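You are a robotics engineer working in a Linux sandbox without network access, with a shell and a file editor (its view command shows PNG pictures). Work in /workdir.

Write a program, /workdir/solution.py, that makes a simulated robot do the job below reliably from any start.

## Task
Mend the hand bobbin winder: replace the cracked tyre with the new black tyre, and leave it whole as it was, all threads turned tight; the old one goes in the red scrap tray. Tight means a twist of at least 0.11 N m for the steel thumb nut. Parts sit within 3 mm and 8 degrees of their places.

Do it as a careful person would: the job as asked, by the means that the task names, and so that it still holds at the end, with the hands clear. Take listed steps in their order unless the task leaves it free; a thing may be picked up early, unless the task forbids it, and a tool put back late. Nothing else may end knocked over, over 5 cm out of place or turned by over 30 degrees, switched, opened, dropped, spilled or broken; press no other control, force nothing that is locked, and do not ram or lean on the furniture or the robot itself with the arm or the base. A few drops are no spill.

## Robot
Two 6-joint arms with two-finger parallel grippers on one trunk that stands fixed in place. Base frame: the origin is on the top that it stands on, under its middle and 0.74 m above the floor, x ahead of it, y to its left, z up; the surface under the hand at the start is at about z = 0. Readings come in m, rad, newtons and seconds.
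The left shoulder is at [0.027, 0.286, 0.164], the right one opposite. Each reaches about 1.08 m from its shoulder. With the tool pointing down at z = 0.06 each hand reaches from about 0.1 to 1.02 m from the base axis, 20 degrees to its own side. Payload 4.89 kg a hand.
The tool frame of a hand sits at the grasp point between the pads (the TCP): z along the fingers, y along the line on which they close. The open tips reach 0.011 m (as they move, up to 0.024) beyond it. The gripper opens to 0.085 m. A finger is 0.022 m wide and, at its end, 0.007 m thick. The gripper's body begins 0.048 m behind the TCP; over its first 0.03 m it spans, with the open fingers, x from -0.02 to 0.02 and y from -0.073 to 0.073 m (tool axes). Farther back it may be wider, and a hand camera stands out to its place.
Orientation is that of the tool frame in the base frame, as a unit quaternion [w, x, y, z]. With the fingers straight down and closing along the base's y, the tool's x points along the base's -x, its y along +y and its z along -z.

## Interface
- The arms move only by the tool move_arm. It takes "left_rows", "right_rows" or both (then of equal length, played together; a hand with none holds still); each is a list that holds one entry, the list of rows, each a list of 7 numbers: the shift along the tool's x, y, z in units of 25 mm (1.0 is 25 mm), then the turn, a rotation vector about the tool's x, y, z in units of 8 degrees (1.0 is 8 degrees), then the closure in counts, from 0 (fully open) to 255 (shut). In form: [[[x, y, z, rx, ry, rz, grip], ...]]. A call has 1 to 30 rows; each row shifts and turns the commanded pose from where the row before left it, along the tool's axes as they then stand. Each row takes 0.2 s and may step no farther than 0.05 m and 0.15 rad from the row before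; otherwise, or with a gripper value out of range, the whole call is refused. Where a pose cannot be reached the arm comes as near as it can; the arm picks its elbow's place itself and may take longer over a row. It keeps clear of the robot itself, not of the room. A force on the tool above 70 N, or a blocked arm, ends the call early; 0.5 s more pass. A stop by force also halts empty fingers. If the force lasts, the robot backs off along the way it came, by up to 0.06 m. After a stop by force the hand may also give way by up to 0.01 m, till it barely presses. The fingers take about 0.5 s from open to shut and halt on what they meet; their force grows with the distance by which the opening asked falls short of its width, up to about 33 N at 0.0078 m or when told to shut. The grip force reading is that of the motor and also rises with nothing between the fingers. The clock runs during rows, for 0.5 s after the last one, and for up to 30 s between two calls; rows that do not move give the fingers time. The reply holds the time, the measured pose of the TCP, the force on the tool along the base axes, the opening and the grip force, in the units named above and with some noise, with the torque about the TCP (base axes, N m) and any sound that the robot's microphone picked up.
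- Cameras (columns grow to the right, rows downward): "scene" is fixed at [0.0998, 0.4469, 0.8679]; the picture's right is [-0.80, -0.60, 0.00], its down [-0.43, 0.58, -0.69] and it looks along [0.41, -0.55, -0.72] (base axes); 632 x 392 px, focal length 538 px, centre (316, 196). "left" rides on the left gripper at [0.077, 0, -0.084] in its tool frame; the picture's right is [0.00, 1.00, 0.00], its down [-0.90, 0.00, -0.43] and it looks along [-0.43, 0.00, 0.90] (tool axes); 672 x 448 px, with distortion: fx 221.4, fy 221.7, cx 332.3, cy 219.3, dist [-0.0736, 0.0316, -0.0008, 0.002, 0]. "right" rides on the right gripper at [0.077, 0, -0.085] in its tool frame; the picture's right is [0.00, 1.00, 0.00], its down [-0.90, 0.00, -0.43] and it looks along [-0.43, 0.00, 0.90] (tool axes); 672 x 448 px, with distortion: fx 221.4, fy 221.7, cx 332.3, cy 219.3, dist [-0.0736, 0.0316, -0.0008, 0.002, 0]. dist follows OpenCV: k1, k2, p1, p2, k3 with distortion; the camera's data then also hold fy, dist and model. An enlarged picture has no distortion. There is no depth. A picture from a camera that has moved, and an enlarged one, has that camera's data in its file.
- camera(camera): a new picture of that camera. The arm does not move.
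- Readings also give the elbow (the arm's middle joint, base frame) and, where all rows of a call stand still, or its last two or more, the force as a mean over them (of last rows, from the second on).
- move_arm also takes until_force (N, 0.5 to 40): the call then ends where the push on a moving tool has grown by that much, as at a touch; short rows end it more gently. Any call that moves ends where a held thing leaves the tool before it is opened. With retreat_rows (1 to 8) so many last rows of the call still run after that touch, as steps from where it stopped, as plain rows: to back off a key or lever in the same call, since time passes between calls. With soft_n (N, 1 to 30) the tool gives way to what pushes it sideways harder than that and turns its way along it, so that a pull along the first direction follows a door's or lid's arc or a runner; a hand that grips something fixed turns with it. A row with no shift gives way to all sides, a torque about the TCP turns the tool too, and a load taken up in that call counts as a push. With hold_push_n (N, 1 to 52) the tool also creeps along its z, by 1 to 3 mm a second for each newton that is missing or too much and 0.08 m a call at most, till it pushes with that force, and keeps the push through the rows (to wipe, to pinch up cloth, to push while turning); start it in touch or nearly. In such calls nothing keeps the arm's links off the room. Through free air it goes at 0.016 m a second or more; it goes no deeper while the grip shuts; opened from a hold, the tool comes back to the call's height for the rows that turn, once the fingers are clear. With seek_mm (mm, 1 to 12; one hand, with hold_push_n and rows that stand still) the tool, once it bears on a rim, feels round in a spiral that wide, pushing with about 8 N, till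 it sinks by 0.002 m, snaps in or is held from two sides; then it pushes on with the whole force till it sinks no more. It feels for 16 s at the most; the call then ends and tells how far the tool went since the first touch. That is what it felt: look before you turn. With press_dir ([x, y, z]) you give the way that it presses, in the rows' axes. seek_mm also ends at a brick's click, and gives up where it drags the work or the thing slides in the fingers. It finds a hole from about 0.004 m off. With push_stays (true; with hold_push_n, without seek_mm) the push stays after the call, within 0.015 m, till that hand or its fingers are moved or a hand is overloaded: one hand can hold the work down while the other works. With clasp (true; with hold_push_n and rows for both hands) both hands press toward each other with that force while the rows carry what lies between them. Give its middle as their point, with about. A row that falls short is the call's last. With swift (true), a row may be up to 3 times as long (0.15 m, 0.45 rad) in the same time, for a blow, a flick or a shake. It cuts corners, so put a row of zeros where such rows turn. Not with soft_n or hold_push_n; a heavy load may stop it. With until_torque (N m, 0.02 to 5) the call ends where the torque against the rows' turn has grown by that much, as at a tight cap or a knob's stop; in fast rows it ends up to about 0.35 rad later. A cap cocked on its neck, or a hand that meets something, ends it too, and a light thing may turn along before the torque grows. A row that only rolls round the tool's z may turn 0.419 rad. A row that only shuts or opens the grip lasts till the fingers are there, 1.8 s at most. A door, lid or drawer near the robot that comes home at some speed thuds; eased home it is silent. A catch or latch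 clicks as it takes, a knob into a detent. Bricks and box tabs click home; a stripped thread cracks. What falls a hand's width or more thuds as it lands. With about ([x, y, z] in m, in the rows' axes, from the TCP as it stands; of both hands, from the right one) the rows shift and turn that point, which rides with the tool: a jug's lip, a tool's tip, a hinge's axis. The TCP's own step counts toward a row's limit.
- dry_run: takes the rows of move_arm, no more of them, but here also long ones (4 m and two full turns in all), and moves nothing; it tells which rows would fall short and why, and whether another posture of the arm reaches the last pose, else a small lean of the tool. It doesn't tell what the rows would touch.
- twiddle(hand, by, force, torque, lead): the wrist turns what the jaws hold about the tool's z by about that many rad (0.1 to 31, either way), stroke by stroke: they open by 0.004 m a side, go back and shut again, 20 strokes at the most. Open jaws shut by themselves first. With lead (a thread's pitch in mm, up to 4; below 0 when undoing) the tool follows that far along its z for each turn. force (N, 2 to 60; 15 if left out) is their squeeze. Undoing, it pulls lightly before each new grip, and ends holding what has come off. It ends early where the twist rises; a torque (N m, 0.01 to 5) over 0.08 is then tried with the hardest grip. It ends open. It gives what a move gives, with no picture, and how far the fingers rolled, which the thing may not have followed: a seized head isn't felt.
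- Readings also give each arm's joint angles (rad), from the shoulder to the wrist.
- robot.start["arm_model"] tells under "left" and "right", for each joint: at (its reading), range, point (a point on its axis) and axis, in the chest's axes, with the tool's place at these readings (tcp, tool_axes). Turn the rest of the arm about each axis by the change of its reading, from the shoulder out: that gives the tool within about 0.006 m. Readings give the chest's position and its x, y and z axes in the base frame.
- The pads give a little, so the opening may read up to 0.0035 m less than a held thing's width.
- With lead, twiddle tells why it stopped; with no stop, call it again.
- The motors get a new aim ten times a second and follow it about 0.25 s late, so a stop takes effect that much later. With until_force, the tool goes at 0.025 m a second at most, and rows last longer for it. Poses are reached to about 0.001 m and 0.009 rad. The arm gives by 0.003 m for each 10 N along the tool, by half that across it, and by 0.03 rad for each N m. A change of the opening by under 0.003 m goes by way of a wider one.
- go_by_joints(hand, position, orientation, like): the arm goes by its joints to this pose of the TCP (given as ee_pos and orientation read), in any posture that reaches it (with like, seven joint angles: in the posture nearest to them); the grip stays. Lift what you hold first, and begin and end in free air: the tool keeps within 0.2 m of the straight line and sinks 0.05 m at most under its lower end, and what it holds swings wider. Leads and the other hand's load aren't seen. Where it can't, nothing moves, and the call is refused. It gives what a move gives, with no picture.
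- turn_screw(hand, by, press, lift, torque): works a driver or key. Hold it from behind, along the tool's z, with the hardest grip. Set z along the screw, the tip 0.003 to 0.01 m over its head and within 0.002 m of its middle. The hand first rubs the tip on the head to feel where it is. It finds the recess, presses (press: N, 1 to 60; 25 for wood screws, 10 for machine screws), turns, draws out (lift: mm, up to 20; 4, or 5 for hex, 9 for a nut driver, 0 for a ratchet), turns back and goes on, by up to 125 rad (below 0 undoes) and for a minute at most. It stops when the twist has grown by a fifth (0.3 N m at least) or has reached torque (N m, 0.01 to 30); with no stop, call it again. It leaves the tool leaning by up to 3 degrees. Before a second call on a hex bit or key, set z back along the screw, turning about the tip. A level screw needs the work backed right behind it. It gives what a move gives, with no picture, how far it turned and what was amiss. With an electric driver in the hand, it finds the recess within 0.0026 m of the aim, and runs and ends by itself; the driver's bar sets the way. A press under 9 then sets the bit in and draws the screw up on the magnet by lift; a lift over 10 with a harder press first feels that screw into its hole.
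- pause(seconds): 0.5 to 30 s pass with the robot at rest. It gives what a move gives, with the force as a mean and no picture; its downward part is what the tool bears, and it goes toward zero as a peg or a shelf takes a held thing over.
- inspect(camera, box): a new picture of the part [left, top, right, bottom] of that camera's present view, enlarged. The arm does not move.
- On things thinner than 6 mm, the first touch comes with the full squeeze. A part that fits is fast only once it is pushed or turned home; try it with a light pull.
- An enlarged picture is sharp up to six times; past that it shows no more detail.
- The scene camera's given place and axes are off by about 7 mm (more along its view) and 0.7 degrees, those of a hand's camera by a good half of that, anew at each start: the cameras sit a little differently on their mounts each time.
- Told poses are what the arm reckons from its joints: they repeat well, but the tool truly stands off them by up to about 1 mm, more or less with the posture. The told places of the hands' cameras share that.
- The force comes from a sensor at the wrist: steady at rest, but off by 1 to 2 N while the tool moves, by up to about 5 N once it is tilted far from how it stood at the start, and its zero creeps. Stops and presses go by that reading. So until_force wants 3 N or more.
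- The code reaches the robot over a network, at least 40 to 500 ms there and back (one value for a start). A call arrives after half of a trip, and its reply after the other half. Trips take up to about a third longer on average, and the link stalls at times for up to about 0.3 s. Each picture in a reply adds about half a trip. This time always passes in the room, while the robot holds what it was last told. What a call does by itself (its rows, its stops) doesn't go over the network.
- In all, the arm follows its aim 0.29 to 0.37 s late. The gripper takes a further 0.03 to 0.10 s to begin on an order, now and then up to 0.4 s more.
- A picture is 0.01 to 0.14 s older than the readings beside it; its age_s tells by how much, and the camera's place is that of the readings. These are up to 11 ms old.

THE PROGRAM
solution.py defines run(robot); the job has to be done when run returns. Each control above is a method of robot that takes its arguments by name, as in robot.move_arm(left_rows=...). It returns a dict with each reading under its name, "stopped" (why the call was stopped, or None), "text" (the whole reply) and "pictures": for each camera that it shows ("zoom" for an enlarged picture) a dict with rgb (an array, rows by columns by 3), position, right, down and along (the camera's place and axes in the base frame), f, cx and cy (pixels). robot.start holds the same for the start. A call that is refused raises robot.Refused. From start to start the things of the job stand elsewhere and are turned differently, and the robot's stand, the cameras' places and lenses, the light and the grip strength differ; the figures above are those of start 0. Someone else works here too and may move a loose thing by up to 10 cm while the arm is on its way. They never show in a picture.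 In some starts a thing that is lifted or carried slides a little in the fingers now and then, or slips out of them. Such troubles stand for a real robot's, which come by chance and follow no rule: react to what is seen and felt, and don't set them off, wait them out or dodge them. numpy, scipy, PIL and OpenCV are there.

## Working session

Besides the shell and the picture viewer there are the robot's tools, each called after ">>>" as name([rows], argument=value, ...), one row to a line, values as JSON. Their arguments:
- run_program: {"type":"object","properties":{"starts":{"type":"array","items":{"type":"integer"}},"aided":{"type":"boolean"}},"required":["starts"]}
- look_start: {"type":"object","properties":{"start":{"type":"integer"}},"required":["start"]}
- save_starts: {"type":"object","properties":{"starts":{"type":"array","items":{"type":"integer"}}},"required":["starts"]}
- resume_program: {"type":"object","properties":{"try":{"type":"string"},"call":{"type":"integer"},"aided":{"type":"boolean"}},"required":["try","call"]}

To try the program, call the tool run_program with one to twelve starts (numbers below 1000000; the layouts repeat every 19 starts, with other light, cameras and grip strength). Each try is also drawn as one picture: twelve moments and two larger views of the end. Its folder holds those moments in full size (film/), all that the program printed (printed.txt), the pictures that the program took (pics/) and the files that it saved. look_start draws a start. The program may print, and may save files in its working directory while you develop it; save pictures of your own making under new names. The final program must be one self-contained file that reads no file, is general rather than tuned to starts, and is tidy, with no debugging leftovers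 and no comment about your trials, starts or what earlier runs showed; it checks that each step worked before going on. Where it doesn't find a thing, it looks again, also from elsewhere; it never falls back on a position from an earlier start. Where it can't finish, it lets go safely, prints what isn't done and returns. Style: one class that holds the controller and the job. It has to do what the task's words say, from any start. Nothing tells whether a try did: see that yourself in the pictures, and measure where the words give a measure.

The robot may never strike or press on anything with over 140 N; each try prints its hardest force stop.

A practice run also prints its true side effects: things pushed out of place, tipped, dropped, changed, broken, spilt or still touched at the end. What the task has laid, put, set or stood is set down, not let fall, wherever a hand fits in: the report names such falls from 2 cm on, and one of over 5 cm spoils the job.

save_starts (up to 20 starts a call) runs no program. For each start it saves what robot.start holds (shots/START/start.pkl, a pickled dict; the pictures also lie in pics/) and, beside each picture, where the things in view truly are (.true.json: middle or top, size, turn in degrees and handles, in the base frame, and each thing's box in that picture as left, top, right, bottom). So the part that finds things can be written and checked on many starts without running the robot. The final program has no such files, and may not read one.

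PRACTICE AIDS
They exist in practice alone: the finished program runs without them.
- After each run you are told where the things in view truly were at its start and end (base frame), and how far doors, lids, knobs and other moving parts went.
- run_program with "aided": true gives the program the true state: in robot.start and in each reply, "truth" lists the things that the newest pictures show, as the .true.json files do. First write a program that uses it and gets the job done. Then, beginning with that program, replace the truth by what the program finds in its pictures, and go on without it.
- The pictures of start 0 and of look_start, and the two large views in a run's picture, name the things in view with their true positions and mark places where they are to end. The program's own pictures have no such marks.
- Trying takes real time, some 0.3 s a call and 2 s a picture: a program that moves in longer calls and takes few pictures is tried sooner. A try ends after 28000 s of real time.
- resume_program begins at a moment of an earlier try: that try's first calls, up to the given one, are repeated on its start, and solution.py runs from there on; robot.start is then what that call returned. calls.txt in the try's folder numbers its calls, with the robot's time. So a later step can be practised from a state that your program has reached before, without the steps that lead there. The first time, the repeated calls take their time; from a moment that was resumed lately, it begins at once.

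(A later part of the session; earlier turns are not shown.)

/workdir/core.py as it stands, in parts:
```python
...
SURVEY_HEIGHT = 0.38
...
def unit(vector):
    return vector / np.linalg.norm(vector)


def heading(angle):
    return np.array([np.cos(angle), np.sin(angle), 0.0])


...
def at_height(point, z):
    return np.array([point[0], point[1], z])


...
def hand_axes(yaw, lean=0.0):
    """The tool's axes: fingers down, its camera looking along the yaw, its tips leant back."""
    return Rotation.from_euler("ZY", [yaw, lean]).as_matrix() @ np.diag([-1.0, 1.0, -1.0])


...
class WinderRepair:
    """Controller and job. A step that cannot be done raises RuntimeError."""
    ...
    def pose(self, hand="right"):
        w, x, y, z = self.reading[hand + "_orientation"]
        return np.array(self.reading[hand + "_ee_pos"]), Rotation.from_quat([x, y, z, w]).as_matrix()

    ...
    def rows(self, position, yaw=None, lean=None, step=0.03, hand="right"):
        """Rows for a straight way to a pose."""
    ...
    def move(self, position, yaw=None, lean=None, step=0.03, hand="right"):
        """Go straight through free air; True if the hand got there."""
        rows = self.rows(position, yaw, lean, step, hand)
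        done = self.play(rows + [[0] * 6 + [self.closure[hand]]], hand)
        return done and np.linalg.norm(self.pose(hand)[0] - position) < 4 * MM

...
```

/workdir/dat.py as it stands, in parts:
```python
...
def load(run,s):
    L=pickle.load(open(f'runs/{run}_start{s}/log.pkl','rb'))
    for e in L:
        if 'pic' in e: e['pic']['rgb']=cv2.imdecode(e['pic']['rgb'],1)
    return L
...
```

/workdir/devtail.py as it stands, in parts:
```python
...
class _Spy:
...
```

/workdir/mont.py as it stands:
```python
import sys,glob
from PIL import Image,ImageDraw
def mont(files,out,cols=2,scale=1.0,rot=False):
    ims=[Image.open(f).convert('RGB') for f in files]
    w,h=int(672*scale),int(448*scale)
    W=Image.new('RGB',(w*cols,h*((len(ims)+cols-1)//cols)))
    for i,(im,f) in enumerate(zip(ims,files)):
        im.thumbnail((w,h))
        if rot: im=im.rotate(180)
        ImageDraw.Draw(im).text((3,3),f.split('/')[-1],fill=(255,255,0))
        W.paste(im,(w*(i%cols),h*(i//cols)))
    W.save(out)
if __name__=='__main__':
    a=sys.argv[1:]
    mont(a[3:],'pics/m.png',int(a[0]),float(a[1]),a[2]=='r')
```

```bash
cd /workdir; python3 - <<'E'
import pickle,numpy as np
s=pickle.load(open('shots/0/start.pkl','rb'))
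for h in ('left','right'):
    m=s['arm_model'][h]
    for k,v in m.items(): print(h,k,v)
E
python3 mont.py 2 1.0 n runs/013_start24/film/00_0s.png runs/013_start24/film/11_400s.png shots/5/pics/000_scene.png shots/5/pics/000_left.png; python3 -c "
from PIL import Image; print(Image.open('/workdir/runs/013_start24/film/11_400s.png').size)"
```

```text
left at [0.244, 0.07941, 0.0, 1.56155, 1.64096, 1.57097, 0.24435]
left range [[-2.96706, 2.96706], [-1.65806, 1.95477], [0.0, 0.0], [0.03491, 2.86234], [-1.15192, 4.76475], [-2.96706, 2.96706], [-3.05433, 3.05433]]
left point [[0.06, 0.42, 0.0], [0.0267, 0.2861, 0.0], [0.0267, 0.2861, 0.0], [0.091, 0.4051, 0.4237], [0.4705, 0.3106, 0.3962], [0.4398, 0.1874, 0.3962], [0.5368, 0.1632, 0.2963]]
left axis [[0.0, 0.0, -1.0], [0.2416, 0.9704, 0.0], [0.0, 0.0, 0.0], [0.2416, 0.9704, 0.0], [-0.2416, -0.9704, 0.0], [0.9704, -0.2416, 0.0001], [-0.0002, -0.0001, 1.0]]
left slides [False, False, False, False, False, False, False]
left tcp [0.5368, 0.1632, 0.1542]
left tool_axes [[-1.0, -0.0003, -0.0002], [-0.0003, 1.0, 0.0001], [0.0002, 0.0001, -1.0]]
right at [-0.10751, 0.16284, 0.0, 1.51774, 1.6804, 1.57097, -0.10716]
right range [[-2.96706, 2.96706], [-1.65806, 1.95477], [0.0, 0.0], [0.03491, 2.86234], [-1.15192, 4.76475], [-2.96706, 2.96706], [-3.05433, 3.05433]]
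right point [[0.06, -0.42, 0.0], [0.0748, -0.2828, 0.0], [0.0748, -0.2828, 0.0], [0.1293, -0.4204, 0.4194], [0.5167, -0.4622, 0.3765], [0.5303, -0.3359, 0.3765], [0.6297, -0.3467, 0.2765]]
right axis [[0.0, 0.0, 1.0], [0.1072, 0.9942, 0.0], [0.0, 0.0, 0.0], [0.1072, 0.9942, 0.0], [-0.1072, -0.9942, 0.0], [-0.9942, 0.1072, 0.0001], [-0.0001, -0.0002, -1.0]]
right slides [False, False, False, False, False, False, False]
right tcp [0.6297, -0.3467, 0.1344]
right tool_axes [[-1.0, 0.0003, 0.0001], [0.0003, 1.0, -0.0002], [-0.0001, -0.0002, -1.0]]
(640, 400)
```

View /workdir/pics/m.png

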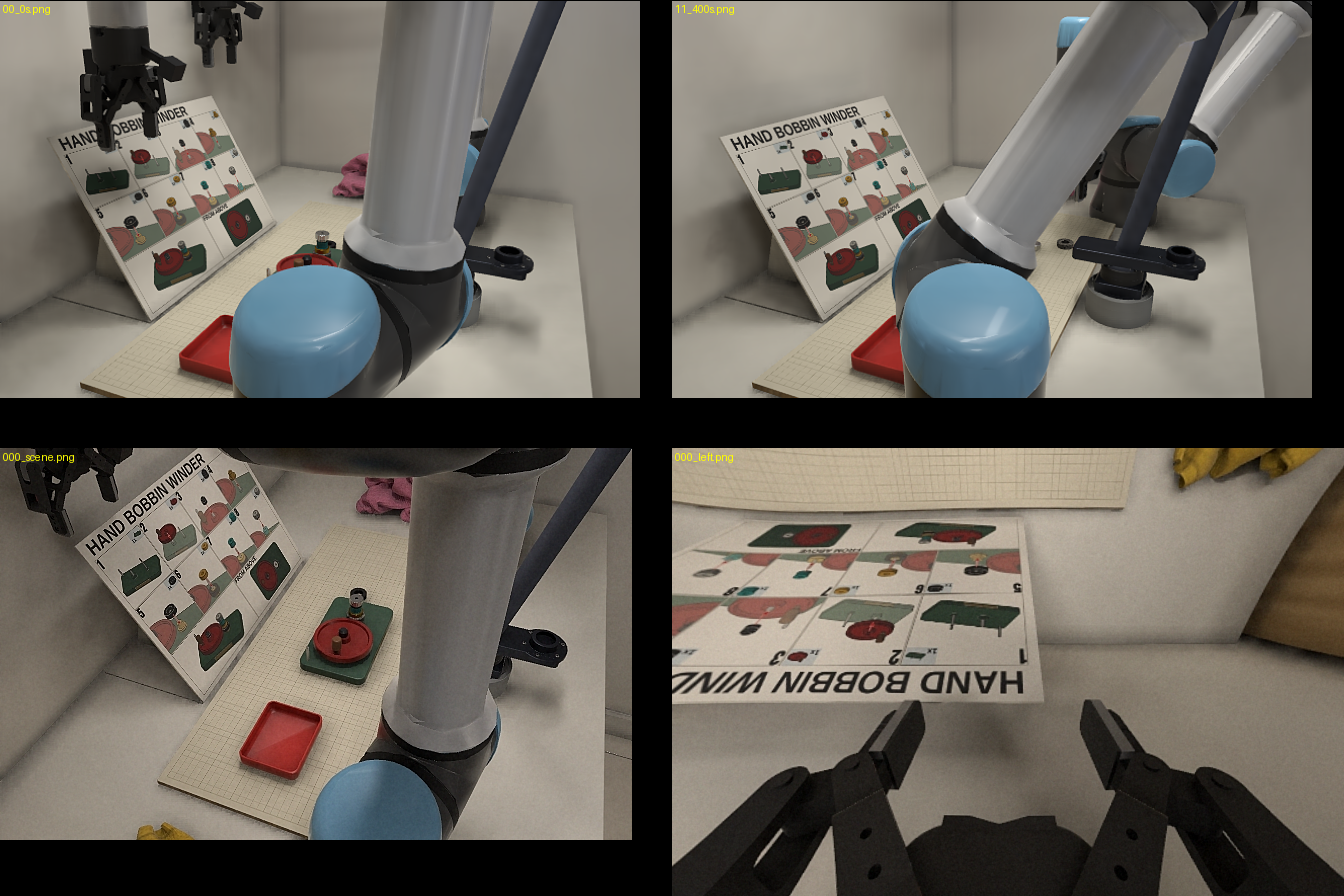

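```bash
cd /workdir; cat > t9.py <<'E'
import pickle,numpy as np,cv2,sys
from PIL import Image
ims=[]
for n in (0,5,9,12,3,17):
    s=pickle.load(open(f'shots/{n}/start.pkl','rb')); p=s['pictures']['scene']
    im=p['rgb'].copy(); im=np.ascontiguousarray(np.uint8(255*(im/255.)**0.7))
    A=np.array([p['right'],p['down'],p['along']]).T; e=np.array(p['position'])
    def pr(P):
        r=(np.array(P)-e)@A; return (int(p['f']*r[0]/r[2]+p['cx']),int(p['f']*r[1]/r[2]+p['cy']))
    for y in (-0.6,-0.7,-0.8):
        cv2.line(im,pr((-0.1,y,0)),pr((0.7,y,0)),(255,0,0),1)
    for x in (-0.1,0.7,0.8):
        cv2.line(im,pr((x,-0.8,0)),pr((x,0.2,0)),(0,0,255),1)
    for x in (-0.2,-0.3,-0.4):
        cv2.line(im,pr((x,-1.5,-0.74)),pr((x,0.0,-0.74)),(0,255,0),1)
    ims.append(im)
    print(n,e.round(3))
Image.fromarray(np.vstack([np.hstack(ims[i:i+2]) for i in (0,2,4)])).save('pics/m.png')
E
python3 t9.py
```

```text
0 [0.1   0.447 0.868]
5 [0.014 0.657 0.67 ]
9 [-0.092  0.636  0.639]
12 [-0.065 -0.119  1.328]
3 [0.104 0.422 0.814]
17 [-0.049  0.255  0.903]
```

View /workdir/pics/m.png

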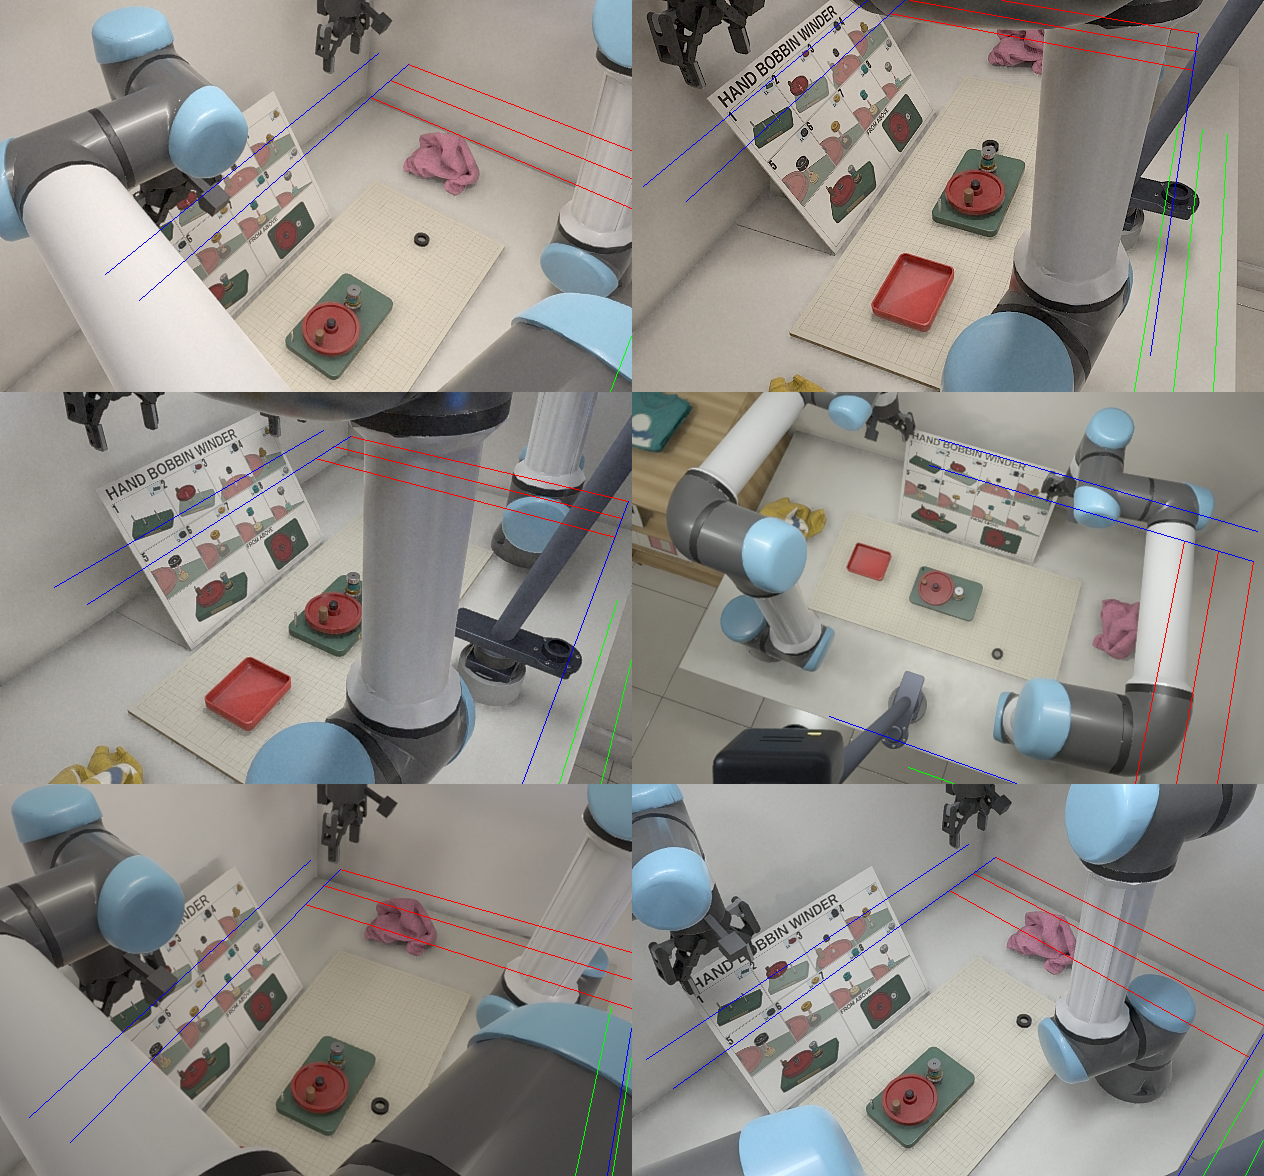

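```bash
cd /workdir; cat > t10.py <<'E'
import re,glob,json,pickle,numpy as np
import core as C
base=np.array([0.06,-0.42,0.164])
def turn_of(p):
    w=(p-base)[:2]; return np.arctan2(w[1],w[0])-np.arcsin(min(0.134/np.linalg.norm(w),1))
def elbow(p,yaw=0,lean=0):
    z=C.hand_axes(yaw,lean)[:,2]; w=p-0.242*z; t=turn_of(w)
    j=w-0.1*C.unit(np.cross(z,C.heading(t+np.pi/2)))-base
    o,u=j@C.heading(t),j[2]; d=np.hypot(o,u)
    a=np.arctan2(u,o)+np.arccos(np.clip((0.425**2+d*d-0.392**2)/(2*0.425*d),-1,1))
    return base+0.425*(np.cos(a)*C.heading(t)+np.sin(a)*C.UP)
if __name__=='__main__':
    print(elbow(np.array([0.6298,-0.3467,0.2984])))
    print('event',elbow(np.array([0.1343,-0.1851,0.1319])), elbow(np.array([0.1325,-0.1874,0.1157])))
    for n in range(19):
        f=glob.glob(f'shots/{n}/**/*scene*.true.json',recursive=True)[0]
        T=json.load(open(f)); T=T if isinstance(T,list) else T.get('things',T)
        s=pickle.load(open(f'shots/{n}/start.pkl','rb'))
        allT={}
        for f in glob.glob(f'shots/{n}/**/*.true.json',recursive=True):
            T=json.load(open(f))
            for t in (T if isinstance(T,list) else T['things']): allT[t['name']]=t
        b=allT['cream project board']; b=b.get('centre') or b.get('middle')
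        t=allT.get('black tyre'); t=t and (t.get('centre') or t.get('middle'))
        if t:
            p=np.array(t); print(n,'board',b[:2],'tyre',t[:2],'dist %.3f'%np.linalg.norm((p-base)[:2]),'elbow y %.3f %.3f'%(elbow(C.at_height(p,0.035))[1],elbow(C.at_height(p,0.115))[1]),'limit~%.3f'%(b[1]-0.6))
        else: print(n,b,None)
E
python3 t10.py; ls runs/013_start22/pics | tail -60 | tr '\n' ' '; grep -n "flange" runs/013_start22/log.txt | grep -v "^[0-9]*:  #" | cut -c1-150 | tail -22
```

```text
[ 0.12861211 -0.4274028   0.58335972]
event [-0.14518543 -0.58913182  0.49553939] [-0.14302947 -0.58630292  0.49828636]
0 board [0.373, 0.0] tyre [0.356, -0.264] dist 0.335 elbow y -0.422 -0.429 limit~-0.600
1 board [0.323, 0.05] tyre [0.238, -0.21] dist 0.275 elbow y -0.461 -0.494 limit~-0.550
2 board [0.323, 0.1] tyre [0.277, -0.038] dist 0.439 elbow y -0.371 -0.418 limit~-0.500
3 board [0.373, -0.1] tyre [0.27, -0.102] dist 0.381 elbow y -0.409 -0.457 limit~-0.700
164_zoom.json 164_zoom.png 167_zoom.json 167_zoom.png 172_zoom.json 172_zoom.png 182_zoom.json 182_zoom.png 184_zoom.json 184_zoom.png 188_right.json 188_right.png 189_zoom.json 189_zoom.png 190_zoom.json 190_zoom.png 191_zoom.json 191_zoom.png 195_zoom.json 195_zoom.png 203_zoom.json 203_zoom.png 212_zoom.json 212_zoom.png 216_zoom.json 216_zoom.png 225_zoom.json 225_zoom.png 233_zoom.json 233_zoom.png 237_zoom.json 237_zoom.png 248_zoom.json 248_zoom.png 250_zoom.json 250_zoom.png 253_right.json 253_right.png 254_zoom.json 254_zoom.png 255_zoom.json 255_zoom.png 256_zoom.json 256_zoom.png 260_zoom.json 260_zoom.png 269_zoom.json 269_zoom.png 277_zoom.json 277_zoom.png 279_zoom.json 279_zoom.png 291_zoom.json 291_zoom.png 300_zoom.json 300_zoom.png 308_zoom.json 308_zoom.png 317_zoom.json 317_zoom.png 217:461s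 sightings flange [[0.510 [0.414, -0.213, 0.019]] [0.450 [0.414, -0.212, 0.019]] [0.420 [0.434, -0.257, 0.019]]]
219:461s sightings flange [[0.510 [0.414, -0.213, 0.019]] [0.460 [0.374, -0.07, 0.052]] [0.410 [0.434, -0.257, 0.019]]]
221:461s sightings flange [[0.380 [0.393, 0.138, 0.023]] [0.360 [0.396, 0.138, 0.023]] [0.230 [0.363, 0.107, 0.023]]]
226:471s part flange [0.4149, -0.2125, 0.0185] 0.629
227:471s colour flange [0.07720000296831131, -0.6401000022888184] 0.022 0.249
236:483s in hand flange [-0.43, 0.0, 17.2] [-0.0981, -0.6021, -0.0007] 0.000 [0.5013, 0.4828, 0.3723, 0.3769, 0.2868, 0.2935, 0.2734]
241:492s pushed flange [0.2251, 0.2349, 0.8982]
243:493s threaded flange [0.2251, 0.4349, -0.0018]
248:498s spindle [new tyre flange] [0.3734, -0.1362, 0.081] 0.442 0.437 0.493 0.000
264:515s spindle [new tyre flange] [0.3734, -0.1361, 0.081] 0.393 0.457 0.396 0.000
275:529s spindle [new tyre flange bobbin] [0.3732, -0.1362, 0.081] 0.388 0.337 0.405 0.000
292:547s spindle [new tyre flange bobbin thumb nut] [0.3737, -0.1458, 0.081] 0.207 0.214 -0.087 0.000
293:547s spindle [new tyre flange bobbin] [0.3734, -0.1362, 0.081] 0.403 0.355 0.395 0.000
296:550s spindle [new tyre flange bobbin thumb nut] [0.3734, -0.1464, 0.081] 0.197 0.200 -0.127 1.000
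297:550s spindle [new tyre flange bobbin] [0.3734, -0.1363, 0.081] 0.395 0.357 0.387 0.000
322:578s spindle [new tyre flange bobbin] [0.3733, -0.1364, 0.081] 0.398 0.376 0.417 0.000
333:588s spindle [new tyre flange bobbin thumb nut] [0.3733, -0.137, 0.081] 0.453 0.464 0.006 6.000
336:590s spindle [new tyre flange bobbin thumb nut] [0.3732, -0.1368, 0.081] 0.437 0.463 -0.011 6.000
347:756s spindle [new tyre flange bobbin thumb nut] [0.3724, -0.1369, 0.081] 0.412 0.403 0.080 1.000
356:778s spindle [new tyre flange bobbin thumb nut] [0.3721, -0.1371, 0.081] 0.411 0.405 0.078 1.000
365:800s spindle [new tyre flange bobbin thumb nut] [0.3718, -0.1372, 0.081] 0.412 0.401 0.075 1.000
374:821s spindle [new tyre flange bobbin thumb nut] [0.3719, -0.1372, 0.081] 0.392 0.377 0.059 1.000Traceback (most recent call last):
  File "/workdir/t10.py", line 23, in <module>
    b=allT['cream project board']; b=b.get('centre') or b.get('middle')
      ~~~~^^^^^^^^^^^^^^^^^^^^^^^
KeyError: 'cream project board'
```

```bash
cd /workdir; sed -i "s/b=allT\['cream project board'\]; b=b.get('centre') or b.get('middle')/b=allT.get('cream project board') or allT.get('hand winder base') or {'centre':[9,9,9]}; b=b.get('centre') or b.get('middle')/" t10.py; python3 t10.py; for s in 20 22 23 25 26 27 29 31 36; do echo $s $(grep "spindle \[" runs/013_start$s/log.txt | tail -1) $(grep inspect runs/013_start$s/log.txt | tail -1); done; python3 mont.py 3 0.66 r runs/013_start22/pics/{167,172,195,203,212,216}_zoom.png
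```

```text
[ 0.12861211 -0.4274028   0.58335972]
event [-0.14518543 -0.58913182  0.49553939] [-0.14302947 -0.58630292  0.49828636]
0 board [0.373, 0.0] tyre [0.356, -0.264] dist 0.335 elbow y -0.422 -0.429 limit~-0.600
1 board [0.323, 0.05] tyre [0.238, -0.21] dist 0.275 elbow y -0.461 -0.494 limit~-0.550
2 board [0.323, 0.1] tyre [0.277, -0.038] dist 0.439 elbow y -0.371 -0.418 limit~-0.500
3 board [0.373, -0.1] tyre [0.27, -0.102] dist 0.381 elbow y -0.409 -0.457 limit~-0.700
4 board [9, 9] tyre [0.365, -0.3] dist 0.328 elbow y -0.418 -0.414 limit~8.400
5 board [0.223, 0.0] tyre [0.246, -0.126] dist 0.348 elbow y -0.430 -0.480 limit~-0.600
6 board [0.273, 0.0] tyre [0.221, -0.2] dist 0.273 elbow y -0.470 -0.508 limit~-0.600
7 board [0.373, -0.1] tyre [0.472, -0.142] dist 0.497 elbow y -0.382 -0.401 limit~-0.700
8 board [0.323, 0.0] tyre [0.22, -0.129] dist 0.332 elbow y -0.441 -0.496 limit~-0.600
9 board [0.273, 0.0] tyre [0.195, -0.272] dist 0.200 elbow y -0.448 -0.453 limit~-0.600
10 board [0.273, 0.0] tyre [0.362, -0.041] dist 0.485 elbow y -0.356 -0.392 limit~-0.600
11 board [0.373, -0.1] tyre [0.47, -0.047] dist 0.554 elbow y -0.343 -0.367 limit~-0.700
12 board [0.323, 0.0] tyre [0.204, -0.187] dist 0.274 elbow y -0.478 -0.523 limit~-0.600
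13 board [0.323, -0.05] tyre [0.307, -0.204] dist 0.328 elbow y -0.432 -0.458 limit~-0.650
14 board [0.323, -0.05] tyre [0.272, -0.221] dist 0.291 elbow y -0.445 -0.470 limit~-0.650
15 board [0.323, 0.0] tyre [0.246, -0.224] dist 0.270 elbow y -0.456 -0.483 limit~-0.600
16 board [0.323, 0.05] tyre [0.265, -0.23] dist 0.280 elbow y -0.447 -0.470 limit~-0.550
17 board [0.323, -0.1] tyre [0.283, -0.371] dist 0.228 elbow y -0.335 -0.305 limit~-0.700
18 board [0.323, -0.05] tyre [0.385, -0.225] dist 0.379 elbow y -0.417 -0.432 limit~-0.650
20 754s spindle [new tyre flange bobbin thumb nut] [0.3199, 0.0126, 0.08] 0.426 0.378 0.243 0.000 #219 inspect black tyre[0.321, 0.012, 0.04]/0 brass flange[0.321, 0.012, 0.05]/0 teal bobbin[0.321, 0.012, 0.059]/0 nut[0.321, 0.012, 0.073]/0 cracked tyre[0.343, 0.29, 0.018]/0
22 821s spindle [new tyre flange bobbin thumb nut] [0.3719, -0.1372, 0.081] 0.392 0.377 0.059 1.000 #286 inspect black tyre[0.371, -0.137, 0.04]/0 brass flange[0.371, -0.137, 0.05]/180 teal bobbin[0.371, -0.138, 0.059]/0 nut[0.371, -0.137, 0.073]/0 cracked tyre[0.392, 0.14, 0.018]/0
23 792s spindle [new tyre flange bobbin thumb nut] [0.3208, -0.0905, 0.0812] 0.422 0.510 -0.009 4.000 #293 inspect black tyre[0.32, -0.088, 0.04]/0 brass flange[0.32, -0.088, 0.05]/0 teal bobbin[0.32, -0.088, 0.059]/0 nut[0.32, -0.088, 0.073]/0 cracked tyre[0.343, 0.19, 0.018]/0
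25 671s spindle [new tyre flange bobbin thumb nut] [0.272, -0.0379, 0.0804] 0.439 0.453 0.182 0.000 #236 inspect black tyre[0.272, -0.037, 0.04]/0 brass flange[0.272, -0.037, 0.05]/0 teal bobbin[0.272, -0.037, 0.059]/0 nut[0.272, -0.037, 0.073]/0 cracked tyre[0.294, 0.239, 0.018]/0
26 710s spindle [new tyre flange bobbin thumb nut] [0.3675, -0.1382, 0.0797] 0.424 0.378 0.275 0.000 #218 inspect black tyre[0.369, -0.138, 0.04]/0 brass flange[0.369, -0.138, 0.05]/0 teal bobbin[0.369, -0.138, 0.059]/0 nut[0.369, -0.138, 0.073]/0 cracked tyre[0.392, 0.139, 0.018]/0
27 673s spindle [new tyre flange bobbin thumb nut] [0.3199, -0.0419, 0.0809] 0.406 0.458 0.009 5.000 #218 inspect black tyre[0.32, -0.038, 0.04]/0 brass flange[0.32, -0.038, 0.05]/0 teal bobbin[0.32, -0.038, 0.059]/0 nut[0.32, -0.038, 0.073]/0 cracked tyre[0.343, 0.239, 0.018]/0
29 699s spindle [new tyre flange bobbin thumb nut] [0.2706, -0.0409, 0.0803] 0.405 0.465 0.026 4.000 #242 inspect black tyre[0.27, -0.038, 0.04]/0 brass flange[0.27, -0.038, 0.05]/0 teal bobbin[0.27, -0.038, 0.059]/0 nut[0.27, -0.038, 0.073]/0 cracked tyre[0.294, 0.239, 0.018]/0
31 726s spindle [new tyre flange bobbin thumb nut] [0.3198, -0.0365, 0.0809] 0.404 0.412 0.218 0.000 #219 inspect black tyre[0.319, -0.038, 0.04]/0 brass flange[0.32, -0.038, 0.05]/0 teal bobbin[0.32, -0.038, 0.059]/0 nut[0.32, -0.038, 0.073]/0 cracked tyre[0.342, 0.24, 0.018]/0
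36 708s spindle [new tyre flange bobbin thumb nut] [0.3211, -0.1383, 0.0809] 0.478 0.486 0.241 0.000 #259 inspect black tyre[0.319, -0.138, 0.04]/0 brass flange[0.32, -0.137, 0.05]/0 teal bobbin[0.32, -0.138, 0.059]/0 nut[0.32, -0.138, 0.073]/0 cracked tyre[0.344, 0.14, 0.018]/0
```

View /workdir/pics/m.png

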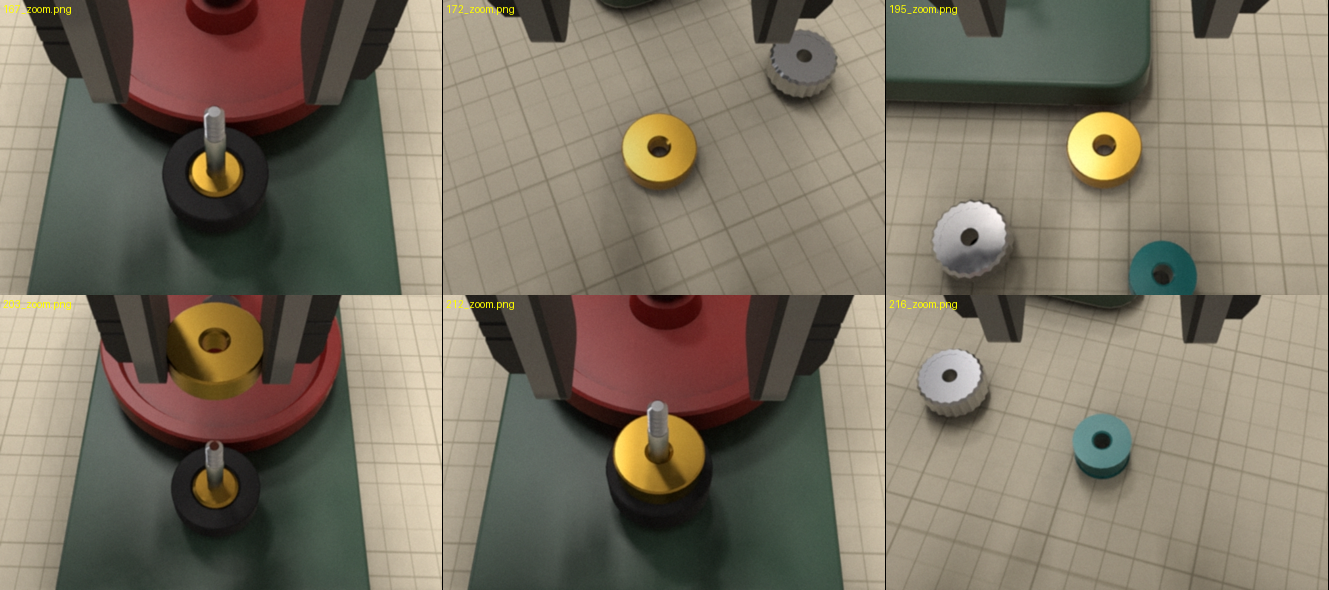

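```bash
cd /workdir; for s in 20 22 23 25 26 27 29 31 36; do echo "$s: $(grep -E ' (pushed|threaded) ' runs/013_start$s/log.txt | sed -E 's/^[0-9]+s //; s/thumb //; s/new //' | awk '{ $1=substr($1,1,1); print }' | sed -E 's/([0-9]\.[0-9])[0-9]+/\1/g' | tr '\n' ' ')"; done; echo; grep -v '^  #' runs/013_start36/log.txt | cut -c1-170 | sed -n '8,200p' | grep -v colour | head -70
```

```text
20: p tyre [0.3, -0.1, 1.4] t tyre [0.3, -0.0, 0.8] p flange [0.0, 0.0, 0.5] t flange [-0.2, -0.2, -0.1] p bobbin [0.4, -0.0, 21.8] t bobbin [0.1, -1.1, 0.1] p nut [0.2, -0.3, 1.8] t nut [-0.0, -0.7, 0.6] 
22: p tyre [0.5, 0.4, 10.2] t tyre [-0.0, -0.1, 0.4] p flange [0.2, 0.2, 0.8] t flange [0.2, 0.4, -0.0] p bobbin [0.0, 0.3, 2.0] t bobbin [0.1, -0.1, -0.5] p nut [0.1, 0.4, 1.7] t nut [0.0, -0.1, 0.6] 
23: p tyre [0.0, 0.4, 0.8] t tyre [0.0, 0.4, 0.4] p flange [-0.1, -0.2, 1.8] t flange [0.1, -0.3, -0.1] p bobbin [0.1, 0.3, 2.5] t bobbin [0.4, 0.4, -1.2] p nut [-0.2, -0.6, 0.7] t nut [-0.2, -0.6, 0.7] 
25: p tyre [-0.0, 0.1, 1.1] t tyre [0.3, 0.4, 0.0] p flange [0.5, -0.7, 20.0] t flange [0.1, -1.2, 0.3] p bobbin [-0.1, -0.2, 2.3] t bobbin [-0.0, -0.4, -0.1] p nut [-0.1, -0.9, 0.6] t nut [-0.0, -0.9, 0.6] 
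26: p tyre [-0.1, 0.2, 0.6] t tyre [-0.0, 0.2, 0.4] p flange [0.3, 0.0, 0.7] t flange [0.1, 0.0, -0.3] p bobbin [-0.2, 1.0, 2.0] t bobbin [0.0, 0.7, -1.7] p nut [-0.0, -0.1, 1.9] t nut [-0.1, -0.1, 0.7] 
27: p tyre [-0.1, 0.0, 1.0] t tyre [-0.1, 0.0, 1.0] p flange [0.4, -0.3, 1.6] t flange [0.0, -0.2, 0.3] p bobbin [0.1, -0.0, 0.2] t bobbin [0.2, -0.0, 0.2] p nut [-0.3, -0.6, 0.9] t nut [-0.3, -0.6, 0.9] 
29: p tyre [-0.0, 0.4, 0.9] t tyre [-0.0, 0.4, 0.6] p flange [-0.5, -0.0, 0.6] t flange [-0.3, -0.1, -0.0] p bobbin [-0.0, -0.1, 1.2] t bobbin [-0.3, -0.1, 0.2] p nut [-0.3, -0.3, 0.6] t nut [-0.3, -0.3, 0.6] 
31: p tyre [0.2, -0.4, 0.7] t tyre [0.3, -0.3, 0.6] p flange [0.3, -0.4, 0.9] t flange [0.2, -0.7, 0.0] p bobbin [0.3, -1.1, 2.2] t bobbin [0.4, -1.1, -0.0] p nut [0.4, -0.9, 4.2] t nut [-0.1, -1.6, 0.9] 
36: p tyre [0.1, -0.0, 1.1] t tyre [0.1, 0.1, -0.2] p flange [0.4, -0.1, 0.8] t flange [0.4, -0.1, -0.0] p bobbin [0.1, -0.2, 1.5] t bobbin [0.2, -0.1, -1.1] p nut [-0.0, -0.4, 1.5] t nut [-0.0, -0.5, 0.2] 

46s sightings new tyre [[0.320 [0.328, -0.14, 0.039]] [0.270 [0.327, -0.066, 0.053]] [0.210 [0.364, -0.023, 0.039]]]
46s sightings new tyre [[0.220 [0.318, 0.1, 0.024]] [0.220 [0.364, -0.023, 0.039]] [0.190 [0.376, 0.101, 0.024]]]
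55s part new tyre [0.2842, -0.3719, 0.0204] 0.684
60s spindle [cracked tyre flange bobbin thumb nut] [0.3242, -0.1368, 0.0809] 0.496 0.465 0.222 0.000
270s set down thumb nut [0.31, 0.12, -1.4]
272s part thumb nut [0.3253, -0.2476, 0.0244] 0.605
277s spindle [cracked tyre flange bobbin] [0.3227, -0.1374, 0.0809] 0.507 0.508 0.513 0.000
292s set down bobbin [-0.4533, -0.5827, -0.8]
294s part bobbin [0.2629, -0.2484, 0.0219] 0.639
299s spindle [cracked tyre flange] [0.3229, -0.1375, 0.0809] 0.539 0.536 0.549 0.000
313s set down flange [-0.01, 1.03, 0.2]
316s part flange [0.3939, -0.2469, 0.0184] 0.640
320s spindle [cracked tyre] [0.3228, -0.1373, 0.0809] 0.439 0.485 0.502 0.000
333s tray namespace(middle=array([0.344, 0.14 , 0.   ]), size=array([0.108, 0.088]), angle=np.float64(1.5707963267948966), fill=np.float64(0.9882156724585336))
339s set down cracked tyre [0.1, -0.0, -0.8]
342s part cracked tyre [0.3453, 0.1396, 0.0244] 0.535
351s part new tyre [0.2846, -0.3718, 0.0204] 0.672
367s set down new tyre [-0.142, 0.1172, -0.051]
369s part new tyre [0.313, -0.3085, 0.0204] 0.581
373s spindle [new tyre] [0.3232, -0.1377, 0.0809] 0.202 0.043 0.474 0.000
373s spindle [] [0.3232, -0.1376, 0.0809] 0.436 1.000 0.484 0.000
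377s part new tyre [0.3132, -0.308, 0.0204] 0.685
389s in hand new tyre [0.23, 0.0, 15.3] [-0.29, -1.09, 0.0] 0.000 [0.4913, 0.4197, 0.457, 0.3413, 0.3441, 0.2841, 0.2821]
389s spindle [] [0.3227, -0.137, 0.0809] 0.423 1.000 0.507 0.000
398s pushed new tyre [0.16, -0.02, 1.1]
399s threaded new tyre [0.1576, 0.1792, -0.2012]
403s spindle [new tyre] [0.3228, -0.1373, 0.0809] 0.421 0.461 0.448 0.000
407s part flange [0.394, -0.2467, 0.0184] 0.659
418s in hand flange [-0.07, 0.0, 16.9] [0.45, -1.05, 0.0] 0.000 [0.5566, 0.3734, 0.4321, 0.313, 0.3096, 0.2538, 0.2319]
418s spindle [new tyre] [0.3226, -0.1374, 0.0809] 0.401 0.474 0.467 0.000
426s pushed flange [0.4905, -0.1599, 0.8002]
428s threaded flange [0.4905, -0.1599, -0.0998]
431s spindle [new tyre flange] [0.323, -0.1373, 0.0809] 0.530 0.575 0.431 0.000
435s part bobbin [0.2631, -0.2482, 0.0219] 0.670
447s in hand bobbin [-0.31, 0.0, 14.1] [-0.36, -1.24, 0.0] 0.000 [0.5421, 0.4734, 0.4283, 0.3972, 0.2931, 0.3166, 0.2287]
447s spindle [new tyre flange] [0.3228, -0.1371, 0.0809] 0.467 0.556 0.408 0.000
453s pushed bobbin [0.12, -0.2, 1.5]
455s threaded bobbin [0.22, -0.1, -1.1]
459s spindle [new tyre flange bobbin] [0.3229, -0.1377, 0.0809] 0.469 0.482 0.500 0.000
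462s part thumb nut [0.3254, -0.2475, 0.0244] 0.585
473s in hand thumb nut [0.11, -0.0, 14.8] [0.11, -1.28, 0.0] 0.000 [0.5266, 0.4341, 0.4511, 0.3296, 0.3627, 0.2658, 0.2511]
473s spindle [new tyre flange bobbin] [0.323, -0.1371, 0.0809] 0.478 0.482 0.559 0.000
478s pushed thumb nut [-0.02, -0.44, 1.5]
479s threaded thumb nut [-0.0236, -0.5419, 0.2013]
482s spindle [new tyre flange bobbin thumb nut] [0.3226, -0.137, 0.0809] 0.525 0.538 0.094 4.000
484s spindle [new tyre flange bobbin thumb nut] [0.3228, -0.137, 0.0809] 0.517 0.517 0.090 4.000
646s spindle [new tyre flange bobbin thumb nut] [0.3218, -0.138, 0.0809] 0.461 0.457 0.222 0.000
667s spindle [new tyre flange bobbin thumb nut] [0.3215, -0.1377, 0.0809] 0.473 0.464 0.235 0.000
687s spindle [new tyre flange bobbin thumb nut] [0.3211, -0.1383, 0.0809] 0.471 0.468 0.227 0.000
708s spindle [new tyre flange bobbin thumb nut] [0.3211, -0.1383, 0.0809] 0.478 0.486 0.241 0.000
```

```bash
cd /workdir; grep -h -A1 "twiddle" runs/013_start20/log.txt | grep twiddle | cut -c1-220; grep -h "in hand" runs/013_start*/log.txt | sed -E 's/^[0-9]+s in hand //; s/([0-9]\.[0-9][0-9])[0-9]+/\1/g' | sort | cut -c1-150
```

```text
  #37 twiddle t=145.5 n= p=[0.3218, 0.0129, 0.0966] j7=-2.581 F=[0.0, 0.2, 0.1] Tz=0.0 gap=0.0364 rolled -14.312
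  #38 twiddle t=208.0 n= p=[0.3218, 0.013, 0.0982] j7=-2.583 F=[-0.9, -0.3, -0.8] Tz=0.01 gap=0.0352 rolled -12.566
  #39 twiddle t=267.5 n= p=[0.3221, 0.013, 0.1051] j7=-2.576 F=[-0.6, 0.6, -1.0] Tz=-0.01 gap=0.0232 STOP it has come off its thread and is still held rolled -12.566
  #189 twiddle t=592.6 n= p=[0.3212, 0.0125, 0.0965] j7=2.655 F=[-0.8, 0.1, -0.3] Tz=0.01 gap=0.0352 rolled 19.199
  #190 twiddle t=655.4 n= p=[0.3208, 0.0118, 0.0942] j7=2.651 F=[-0.2, 0.2, -0.4] Tz=0.0 gap=0.0352 rolled 15.708
  #191 twiddle t=679.8 n= p=[0.3211, 0.0123, 0.0936] j7=1.41 F=[-0.4, 0.1, -0.9] Tz=0.01 gap=0.0356 STOP the twist at the wrist rose to the torque asked for rolled 2.234
  #199 twiddle t=705.4 n= p=[0.3208, 0.0132, 0.0946] j7=-0.78 F=[-0.7, 0.3, -0.1] Tz=0.01 gap=0.0352 STOP the twist at the wrist rose to the torque asked for rolled 0.017
  #207 twiddle t=727.6 n= p=[0.3205, 0.013, 0.0944] j7=-0.766 F=[-0.5, 0.0, -0.6] Tz=0.01 gap=0.0352 STOP the twist at the wrist rose to the torque asked for rolled 0.017
  #215 twiddle t=749.8 n= p=[0.3202, 0.0128, 0.0943] j7=-0.771 F=[0.0, 0.7, -0.6] Tz=0.0 gap=0.0352 STOP the twist at the wrist rose to the torque asked for rolled 0.0
  #223 twiddle t=772.2 n= p=[0.3199, 0.0132, 0.0944] j7=-0.768 F=[-0.7, -0.5, -0.4] Tz=0.01 gap=0.0352 STOP the twist at the wrist rose to the torque asked for rolled 0.017
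bobbin [-0.0, 0.0, 14.3] [-0.71, -0.21, 0.00] 0.00 [0.53, 0.46, 0.36, 0.39, 0.29, 0.26, 0.23]
bobbin [-0.05, 0.0, 14.1] [-0.96, -0.62, -0.0] 0.00 [0.57, 0.54, 0.42, 0.44, 0.31, 0.29, 0.27]
bobbin [-0.12, -0.0, 14.8] [0.34, -0.67, -0.00] 0.00 [0.54, 0.46, 0.34, 0.37, 0.24, 0.28, 0.19]
bobbin [-0.31, 0.0, 14.1] [-0.36, -1.24, 0.0] 0.00 [0.54, 0.47, 0.42, 0.39, 0.29, 0.31, 0.22]
bobbin [-0.37, 0.0, 14.3] [0.33, 0.23, -0.00] 0.00 [0.49, 0.43, 0.36, 0.33, 0.25, 0.32, 0.19]
bobbin [0.11, 0.0, 14.6] [0.34, -0.03, -0.00] 0.00 [0.44, 0.37, 0.34, 0.32, 0.25, 0.31, 0.17]
bobbin [0.19, 0.0, 14.4] [-0.74, -0.71, 0.00] 0.00 [0.52, 0.48, 0.35, 0.39, 0.26, 0.28, 0.23]
bobbin [0.28, 0.0, 14.2] [0.44, 0.08, 0.0] 0.00 [0.42, 0.39, 0.40, 0.33, 0.25, 0.28, 0.19]
bobbin [0.39, -0.0, 15.1] [-1.41, 1.02, -0.01] 0.00 [0.57, 0.53, 0.43, 0.42, 0.34, 0.29, 0.25]
bobbin [0.45, 0.0, 14.8] [-2.4, -0.69, 0.0] -5.00 [0.39, 0.48, 0.33, 0.43, 0.28, 0.26, 0.22]
flange [-0.07, 0.0, 16.9] [-0.21, 0.98, -0.0] 0.00 [0.59, 0.52, 0.41, 0.39, 0.30, 0.30, 0.27]
flange [-0.07, 0.0, 16.9] [0.45, -1.05, 0.0] 0.00 [0.55, 0.37, 0.43, 0.31, 0.30, 0.25, 0.23]
flange [-0.33, 0.0, 18.1] [-0.37, 0.40, 0.00] 0.00 [0.56, 0.42, 0.40, 0.33, 0.31, 0.25, 0.24]
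flange [-0.43, 0.0, 17.2] [-0.09, -0.60, -0.00] 0.00 [0.50, 0.48, 0.37, 0.37, 0.28, 0.29, 0.27]
flange [0.02, 0.0, 16.4] [0.68, -0.29, -0.00] 0.00 [0.48, 0.35, 0.41, 0.29, 0.30, 0.24, 0.21]
flange [0.16, 0.0, 17.0] [1.92, -0.76, -0.01] 0.00 [0.56, 0.39, 0.44, 0.31, 0.31, 0.25, 0.21]
flange [0.21, 0.0, 16.7] [0.82, -0.10, -0.00] 0.00 [0.45, 0.35, 0.40, 0.31, 0.28, 0.23, 0.21]
flange [0.32, 0.0, 16.6] [0.71, -0.45, 0.00] 0.00 [0.57, 0.45, 0.37, 0.34, 0.30, 0.25, 0.25]
flange [0.34, -0.0, 17.2] [0.39, -0.74, 0.00] 0.00 [0.47, 0.47, 0.33, 0.36, 0.27, 0.25, 0.24]
flange [0.63, 0.0, 17.0] [0.41, -0.26, -0.00] 0.00 [0.59, 0.47, 0.38, 0.35, 0.30, 0.26, 0.25]
new tyre [-0.05, 0.0, 15.3] [-0.18, -0.86, -0.00] 0.00 [0.54, 0.43, 0.39, 0.34, 0.33, 0.25, 0.24]
new tyre [-0.19, -0.0, 14.8] [0.29, 0.30, 0.00] 0.00 [0.66, 0.45, 0.38, 0.36, 0.29, 0.29, 0.23]
new tyre [-0.22, 0.0, 14.9] [0.87, -1.0, -0.01] 0.00 [0.41, 0.39, 0.41, 0.33, 0.25, 0.28, 0.20]
new tyre [-0.42, 0.0, 15.2] [0.75, -0.40, 0.00] 0.00 [0.53, 0.51, 0.40, 0.38, 0.29, 0.28, 0.24]
new tyre [0.04, 0.0, 15.0] [0.16, -0.74, -0.00] 0.00 [0.44, 0.44, 0.38, 0.36, 0.32, 0.28, 0.26]
new tyre [0.23, 0.0, 15.3] [-0.29, -1.09, 0.0] 0.00 [0.49, 0.41, 0.45, 0.34, 0.34, 0.28, 0.28]
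new tyre [0.24, -0.0, 15.8] [-0.35, 0.85, 0.00] 0.00 [0.61, 0.49, 0.34, 0.37, 0.29, 0.28, 0.21]
new tyre [0.29, 0.0, 14.6] [0.45, -0.14, -0.00] 5.00 [0.41, 0.39, 0.45, 0.35, 0.31, 0.28, 0.20]
new tyre [0.34, 0.0, 14.5] [-0.65, -0.61, 0.00] 0.00 [0.48, 0.46, 0.39, 0.36, 0.29, 0.29, 0.27]
new tyre [0.35, 0.0, 15.1] [-0.26, -0.74, -0.00] 0.00 [0.50, 0.44, 0.35, 0.35, 0.29, 0.27, 0.20]
new tyre [0.84, 0.0, 15.4] [1.24, -0.79, 0.0] 0.00 [0.53, 0.52, 0.40, 0.38, 0.28, 0.29, 0.20]
thumb nut [-0.03, 0.0, 13.9] [0.41, -0.63, -0.00] 0.00 [0.46, 0.44, 0.37, 0.35, 0.32, 0.27, 0.23]
thumb nut [-0.09, -0.0, 13.6] [0.63, -0.52, -0.00] 0.00 [0.5, 0.49, 0.37, 0.38, 0.31, 0.30, 0.23]
thumb nut [-0.21, -0.0, 13.5] [0.28, -0.93, 0.0] -5.00 [0.41, 0.46, 0.31, 0.38, 0.27, 0.33, 0.22]
thumb nut [-0.31, -0.0, 14.6] [1.09, -0.18, 0.0] 0.00 [0.49, 0.38, 0.45, 0.32, 0.35, 0.24, 0.26]
thumb nut [0.05, -0.0, 13.7] [1.09, -0.15, -0.01] 0.00 [0.54, 0.43, 0.46, 0.34, 0.34, 0.27, 0.27]
thumb nut [0.05, -0.0, 13.9] [0.70, 0.2, -0.00] 0.00 [0.50, 0.42, 0.41, 0.33, 0.32, 0.26, 0.23]
thumb nut [0.11, -0.0, 14.8] [0.11, -1.28, 0.0] 0.00 [0.52, 0.43, 0.45, 0.32, 0.36, 0.26, 0.25]
thumb nut [0.14, 0.0, 14.0] [2.4, 0.22, -0.01] 0.00 [0.44, 0.37, 0.44, 0.32, 0.34, 0.25, 0.27]
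thumb nut [0.37, -0.0, 14.3] [0.3, -1.01, 0.0] -5.00 [0.42, 0.45, 0.32, 0.37, 0.29, 0.31, 0.22]
thumb nut [0.67, 0.0, 14.5] [0.43, 0.75, -0.00] 0.00 [0.52, 0.45, 0.42, 0.36, 0.35, 0.29, 0.24]
```

```bash
cd /workdir; cat > exp11.py <<'E'
def run(robot):
    spy=_Spy(robot); WinderRepair.note = lambda self,*a: None
    J=WinderRepair(spy)
    for hand in ("left","right"):
        s=J.pose(hand)[0]; J.move(at_height(s,max(SURVEY_HEIGHT,s[2])),hand=hand)
    J.move(np.array([0.3,-0.2,0.38]),0.0,0.0)
    def dry(path):
        save=dict(J.reading); rows=[]
        for p,yaw in path:
            r=J.rows(np.array(p),yaw,0.0,step=1.0)
            # one long row
            st,ax=J.pose(); aim=hand_axes(yaw,0)
            rows.append([*(ax.T@(np.array(p)-st)/0.025).tolist(),*(Rotation.from_matrix(ax.T@aim).as_rotvec(degrees=True)/8).tolist(),0])
            q=Rotation.from_matrix(aim).as_quat()
            J.reading=dict(J.reading); J.reading['right_ee_pos']=list(p); J.reading['right_orientation']=[q[3],q[0],q[1],q[2]]
        J.reading=save
        t=robot.dry_run(right_rows=[rows])['text']
        return '.' if 'fall short' not in t else ('A' if 'other arm' in t else 'X')
    for rest,yaw,lean in (((0.5,0.4,0.68),0,-1.3),((0.5,0.3,0.72),-0.1,-1.3),((0.48,0.22,0.8),-0.25,-1.4),((0.42,0.15,0.85),-0.4,-1.5)):
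        ok=J.move(np.array(rest),yaw,lean,hand='left')
        print(rest,ok,J.reading['left_joint angles'],J.reading['left_elbow'])
        for tray in ((0.243,0.24),(0.243,0.29),(0.243,0.34),(0.293,0.34),(0.343,0.34),(0.2,0.2),(0.393,0.34)):
            print('  tray',tray,''.join(dry([((0.33,0.0,0.115),y),((*tray,0.115),y),((*tray,0.035),y)]) for y in (-1.57,-0.8,0,0.8,1.57,2.4,3.0)))
        print('  survey',''.join(dry([((x,y,0.38),0)]) for x,y in ((0.3,-0.08),(0.32,0.1),(0.32,0.2),(0.4,0.1),(0.4,0.22),(0.3,0.3))), ''.join(dry([((x,y,0.25),0)]) for x,y in ((0.3,-0.08),(0.32,0.1),(0.32,0.2),(0.4,0.1),(0.4,0.22),(0.3,0.3))))
        robot.camera(camera='scene')
    print(robot.start['truth'][:12])
E
cat core.py devtail.py exp11.py > solution.py
```

```text
(no output)
```

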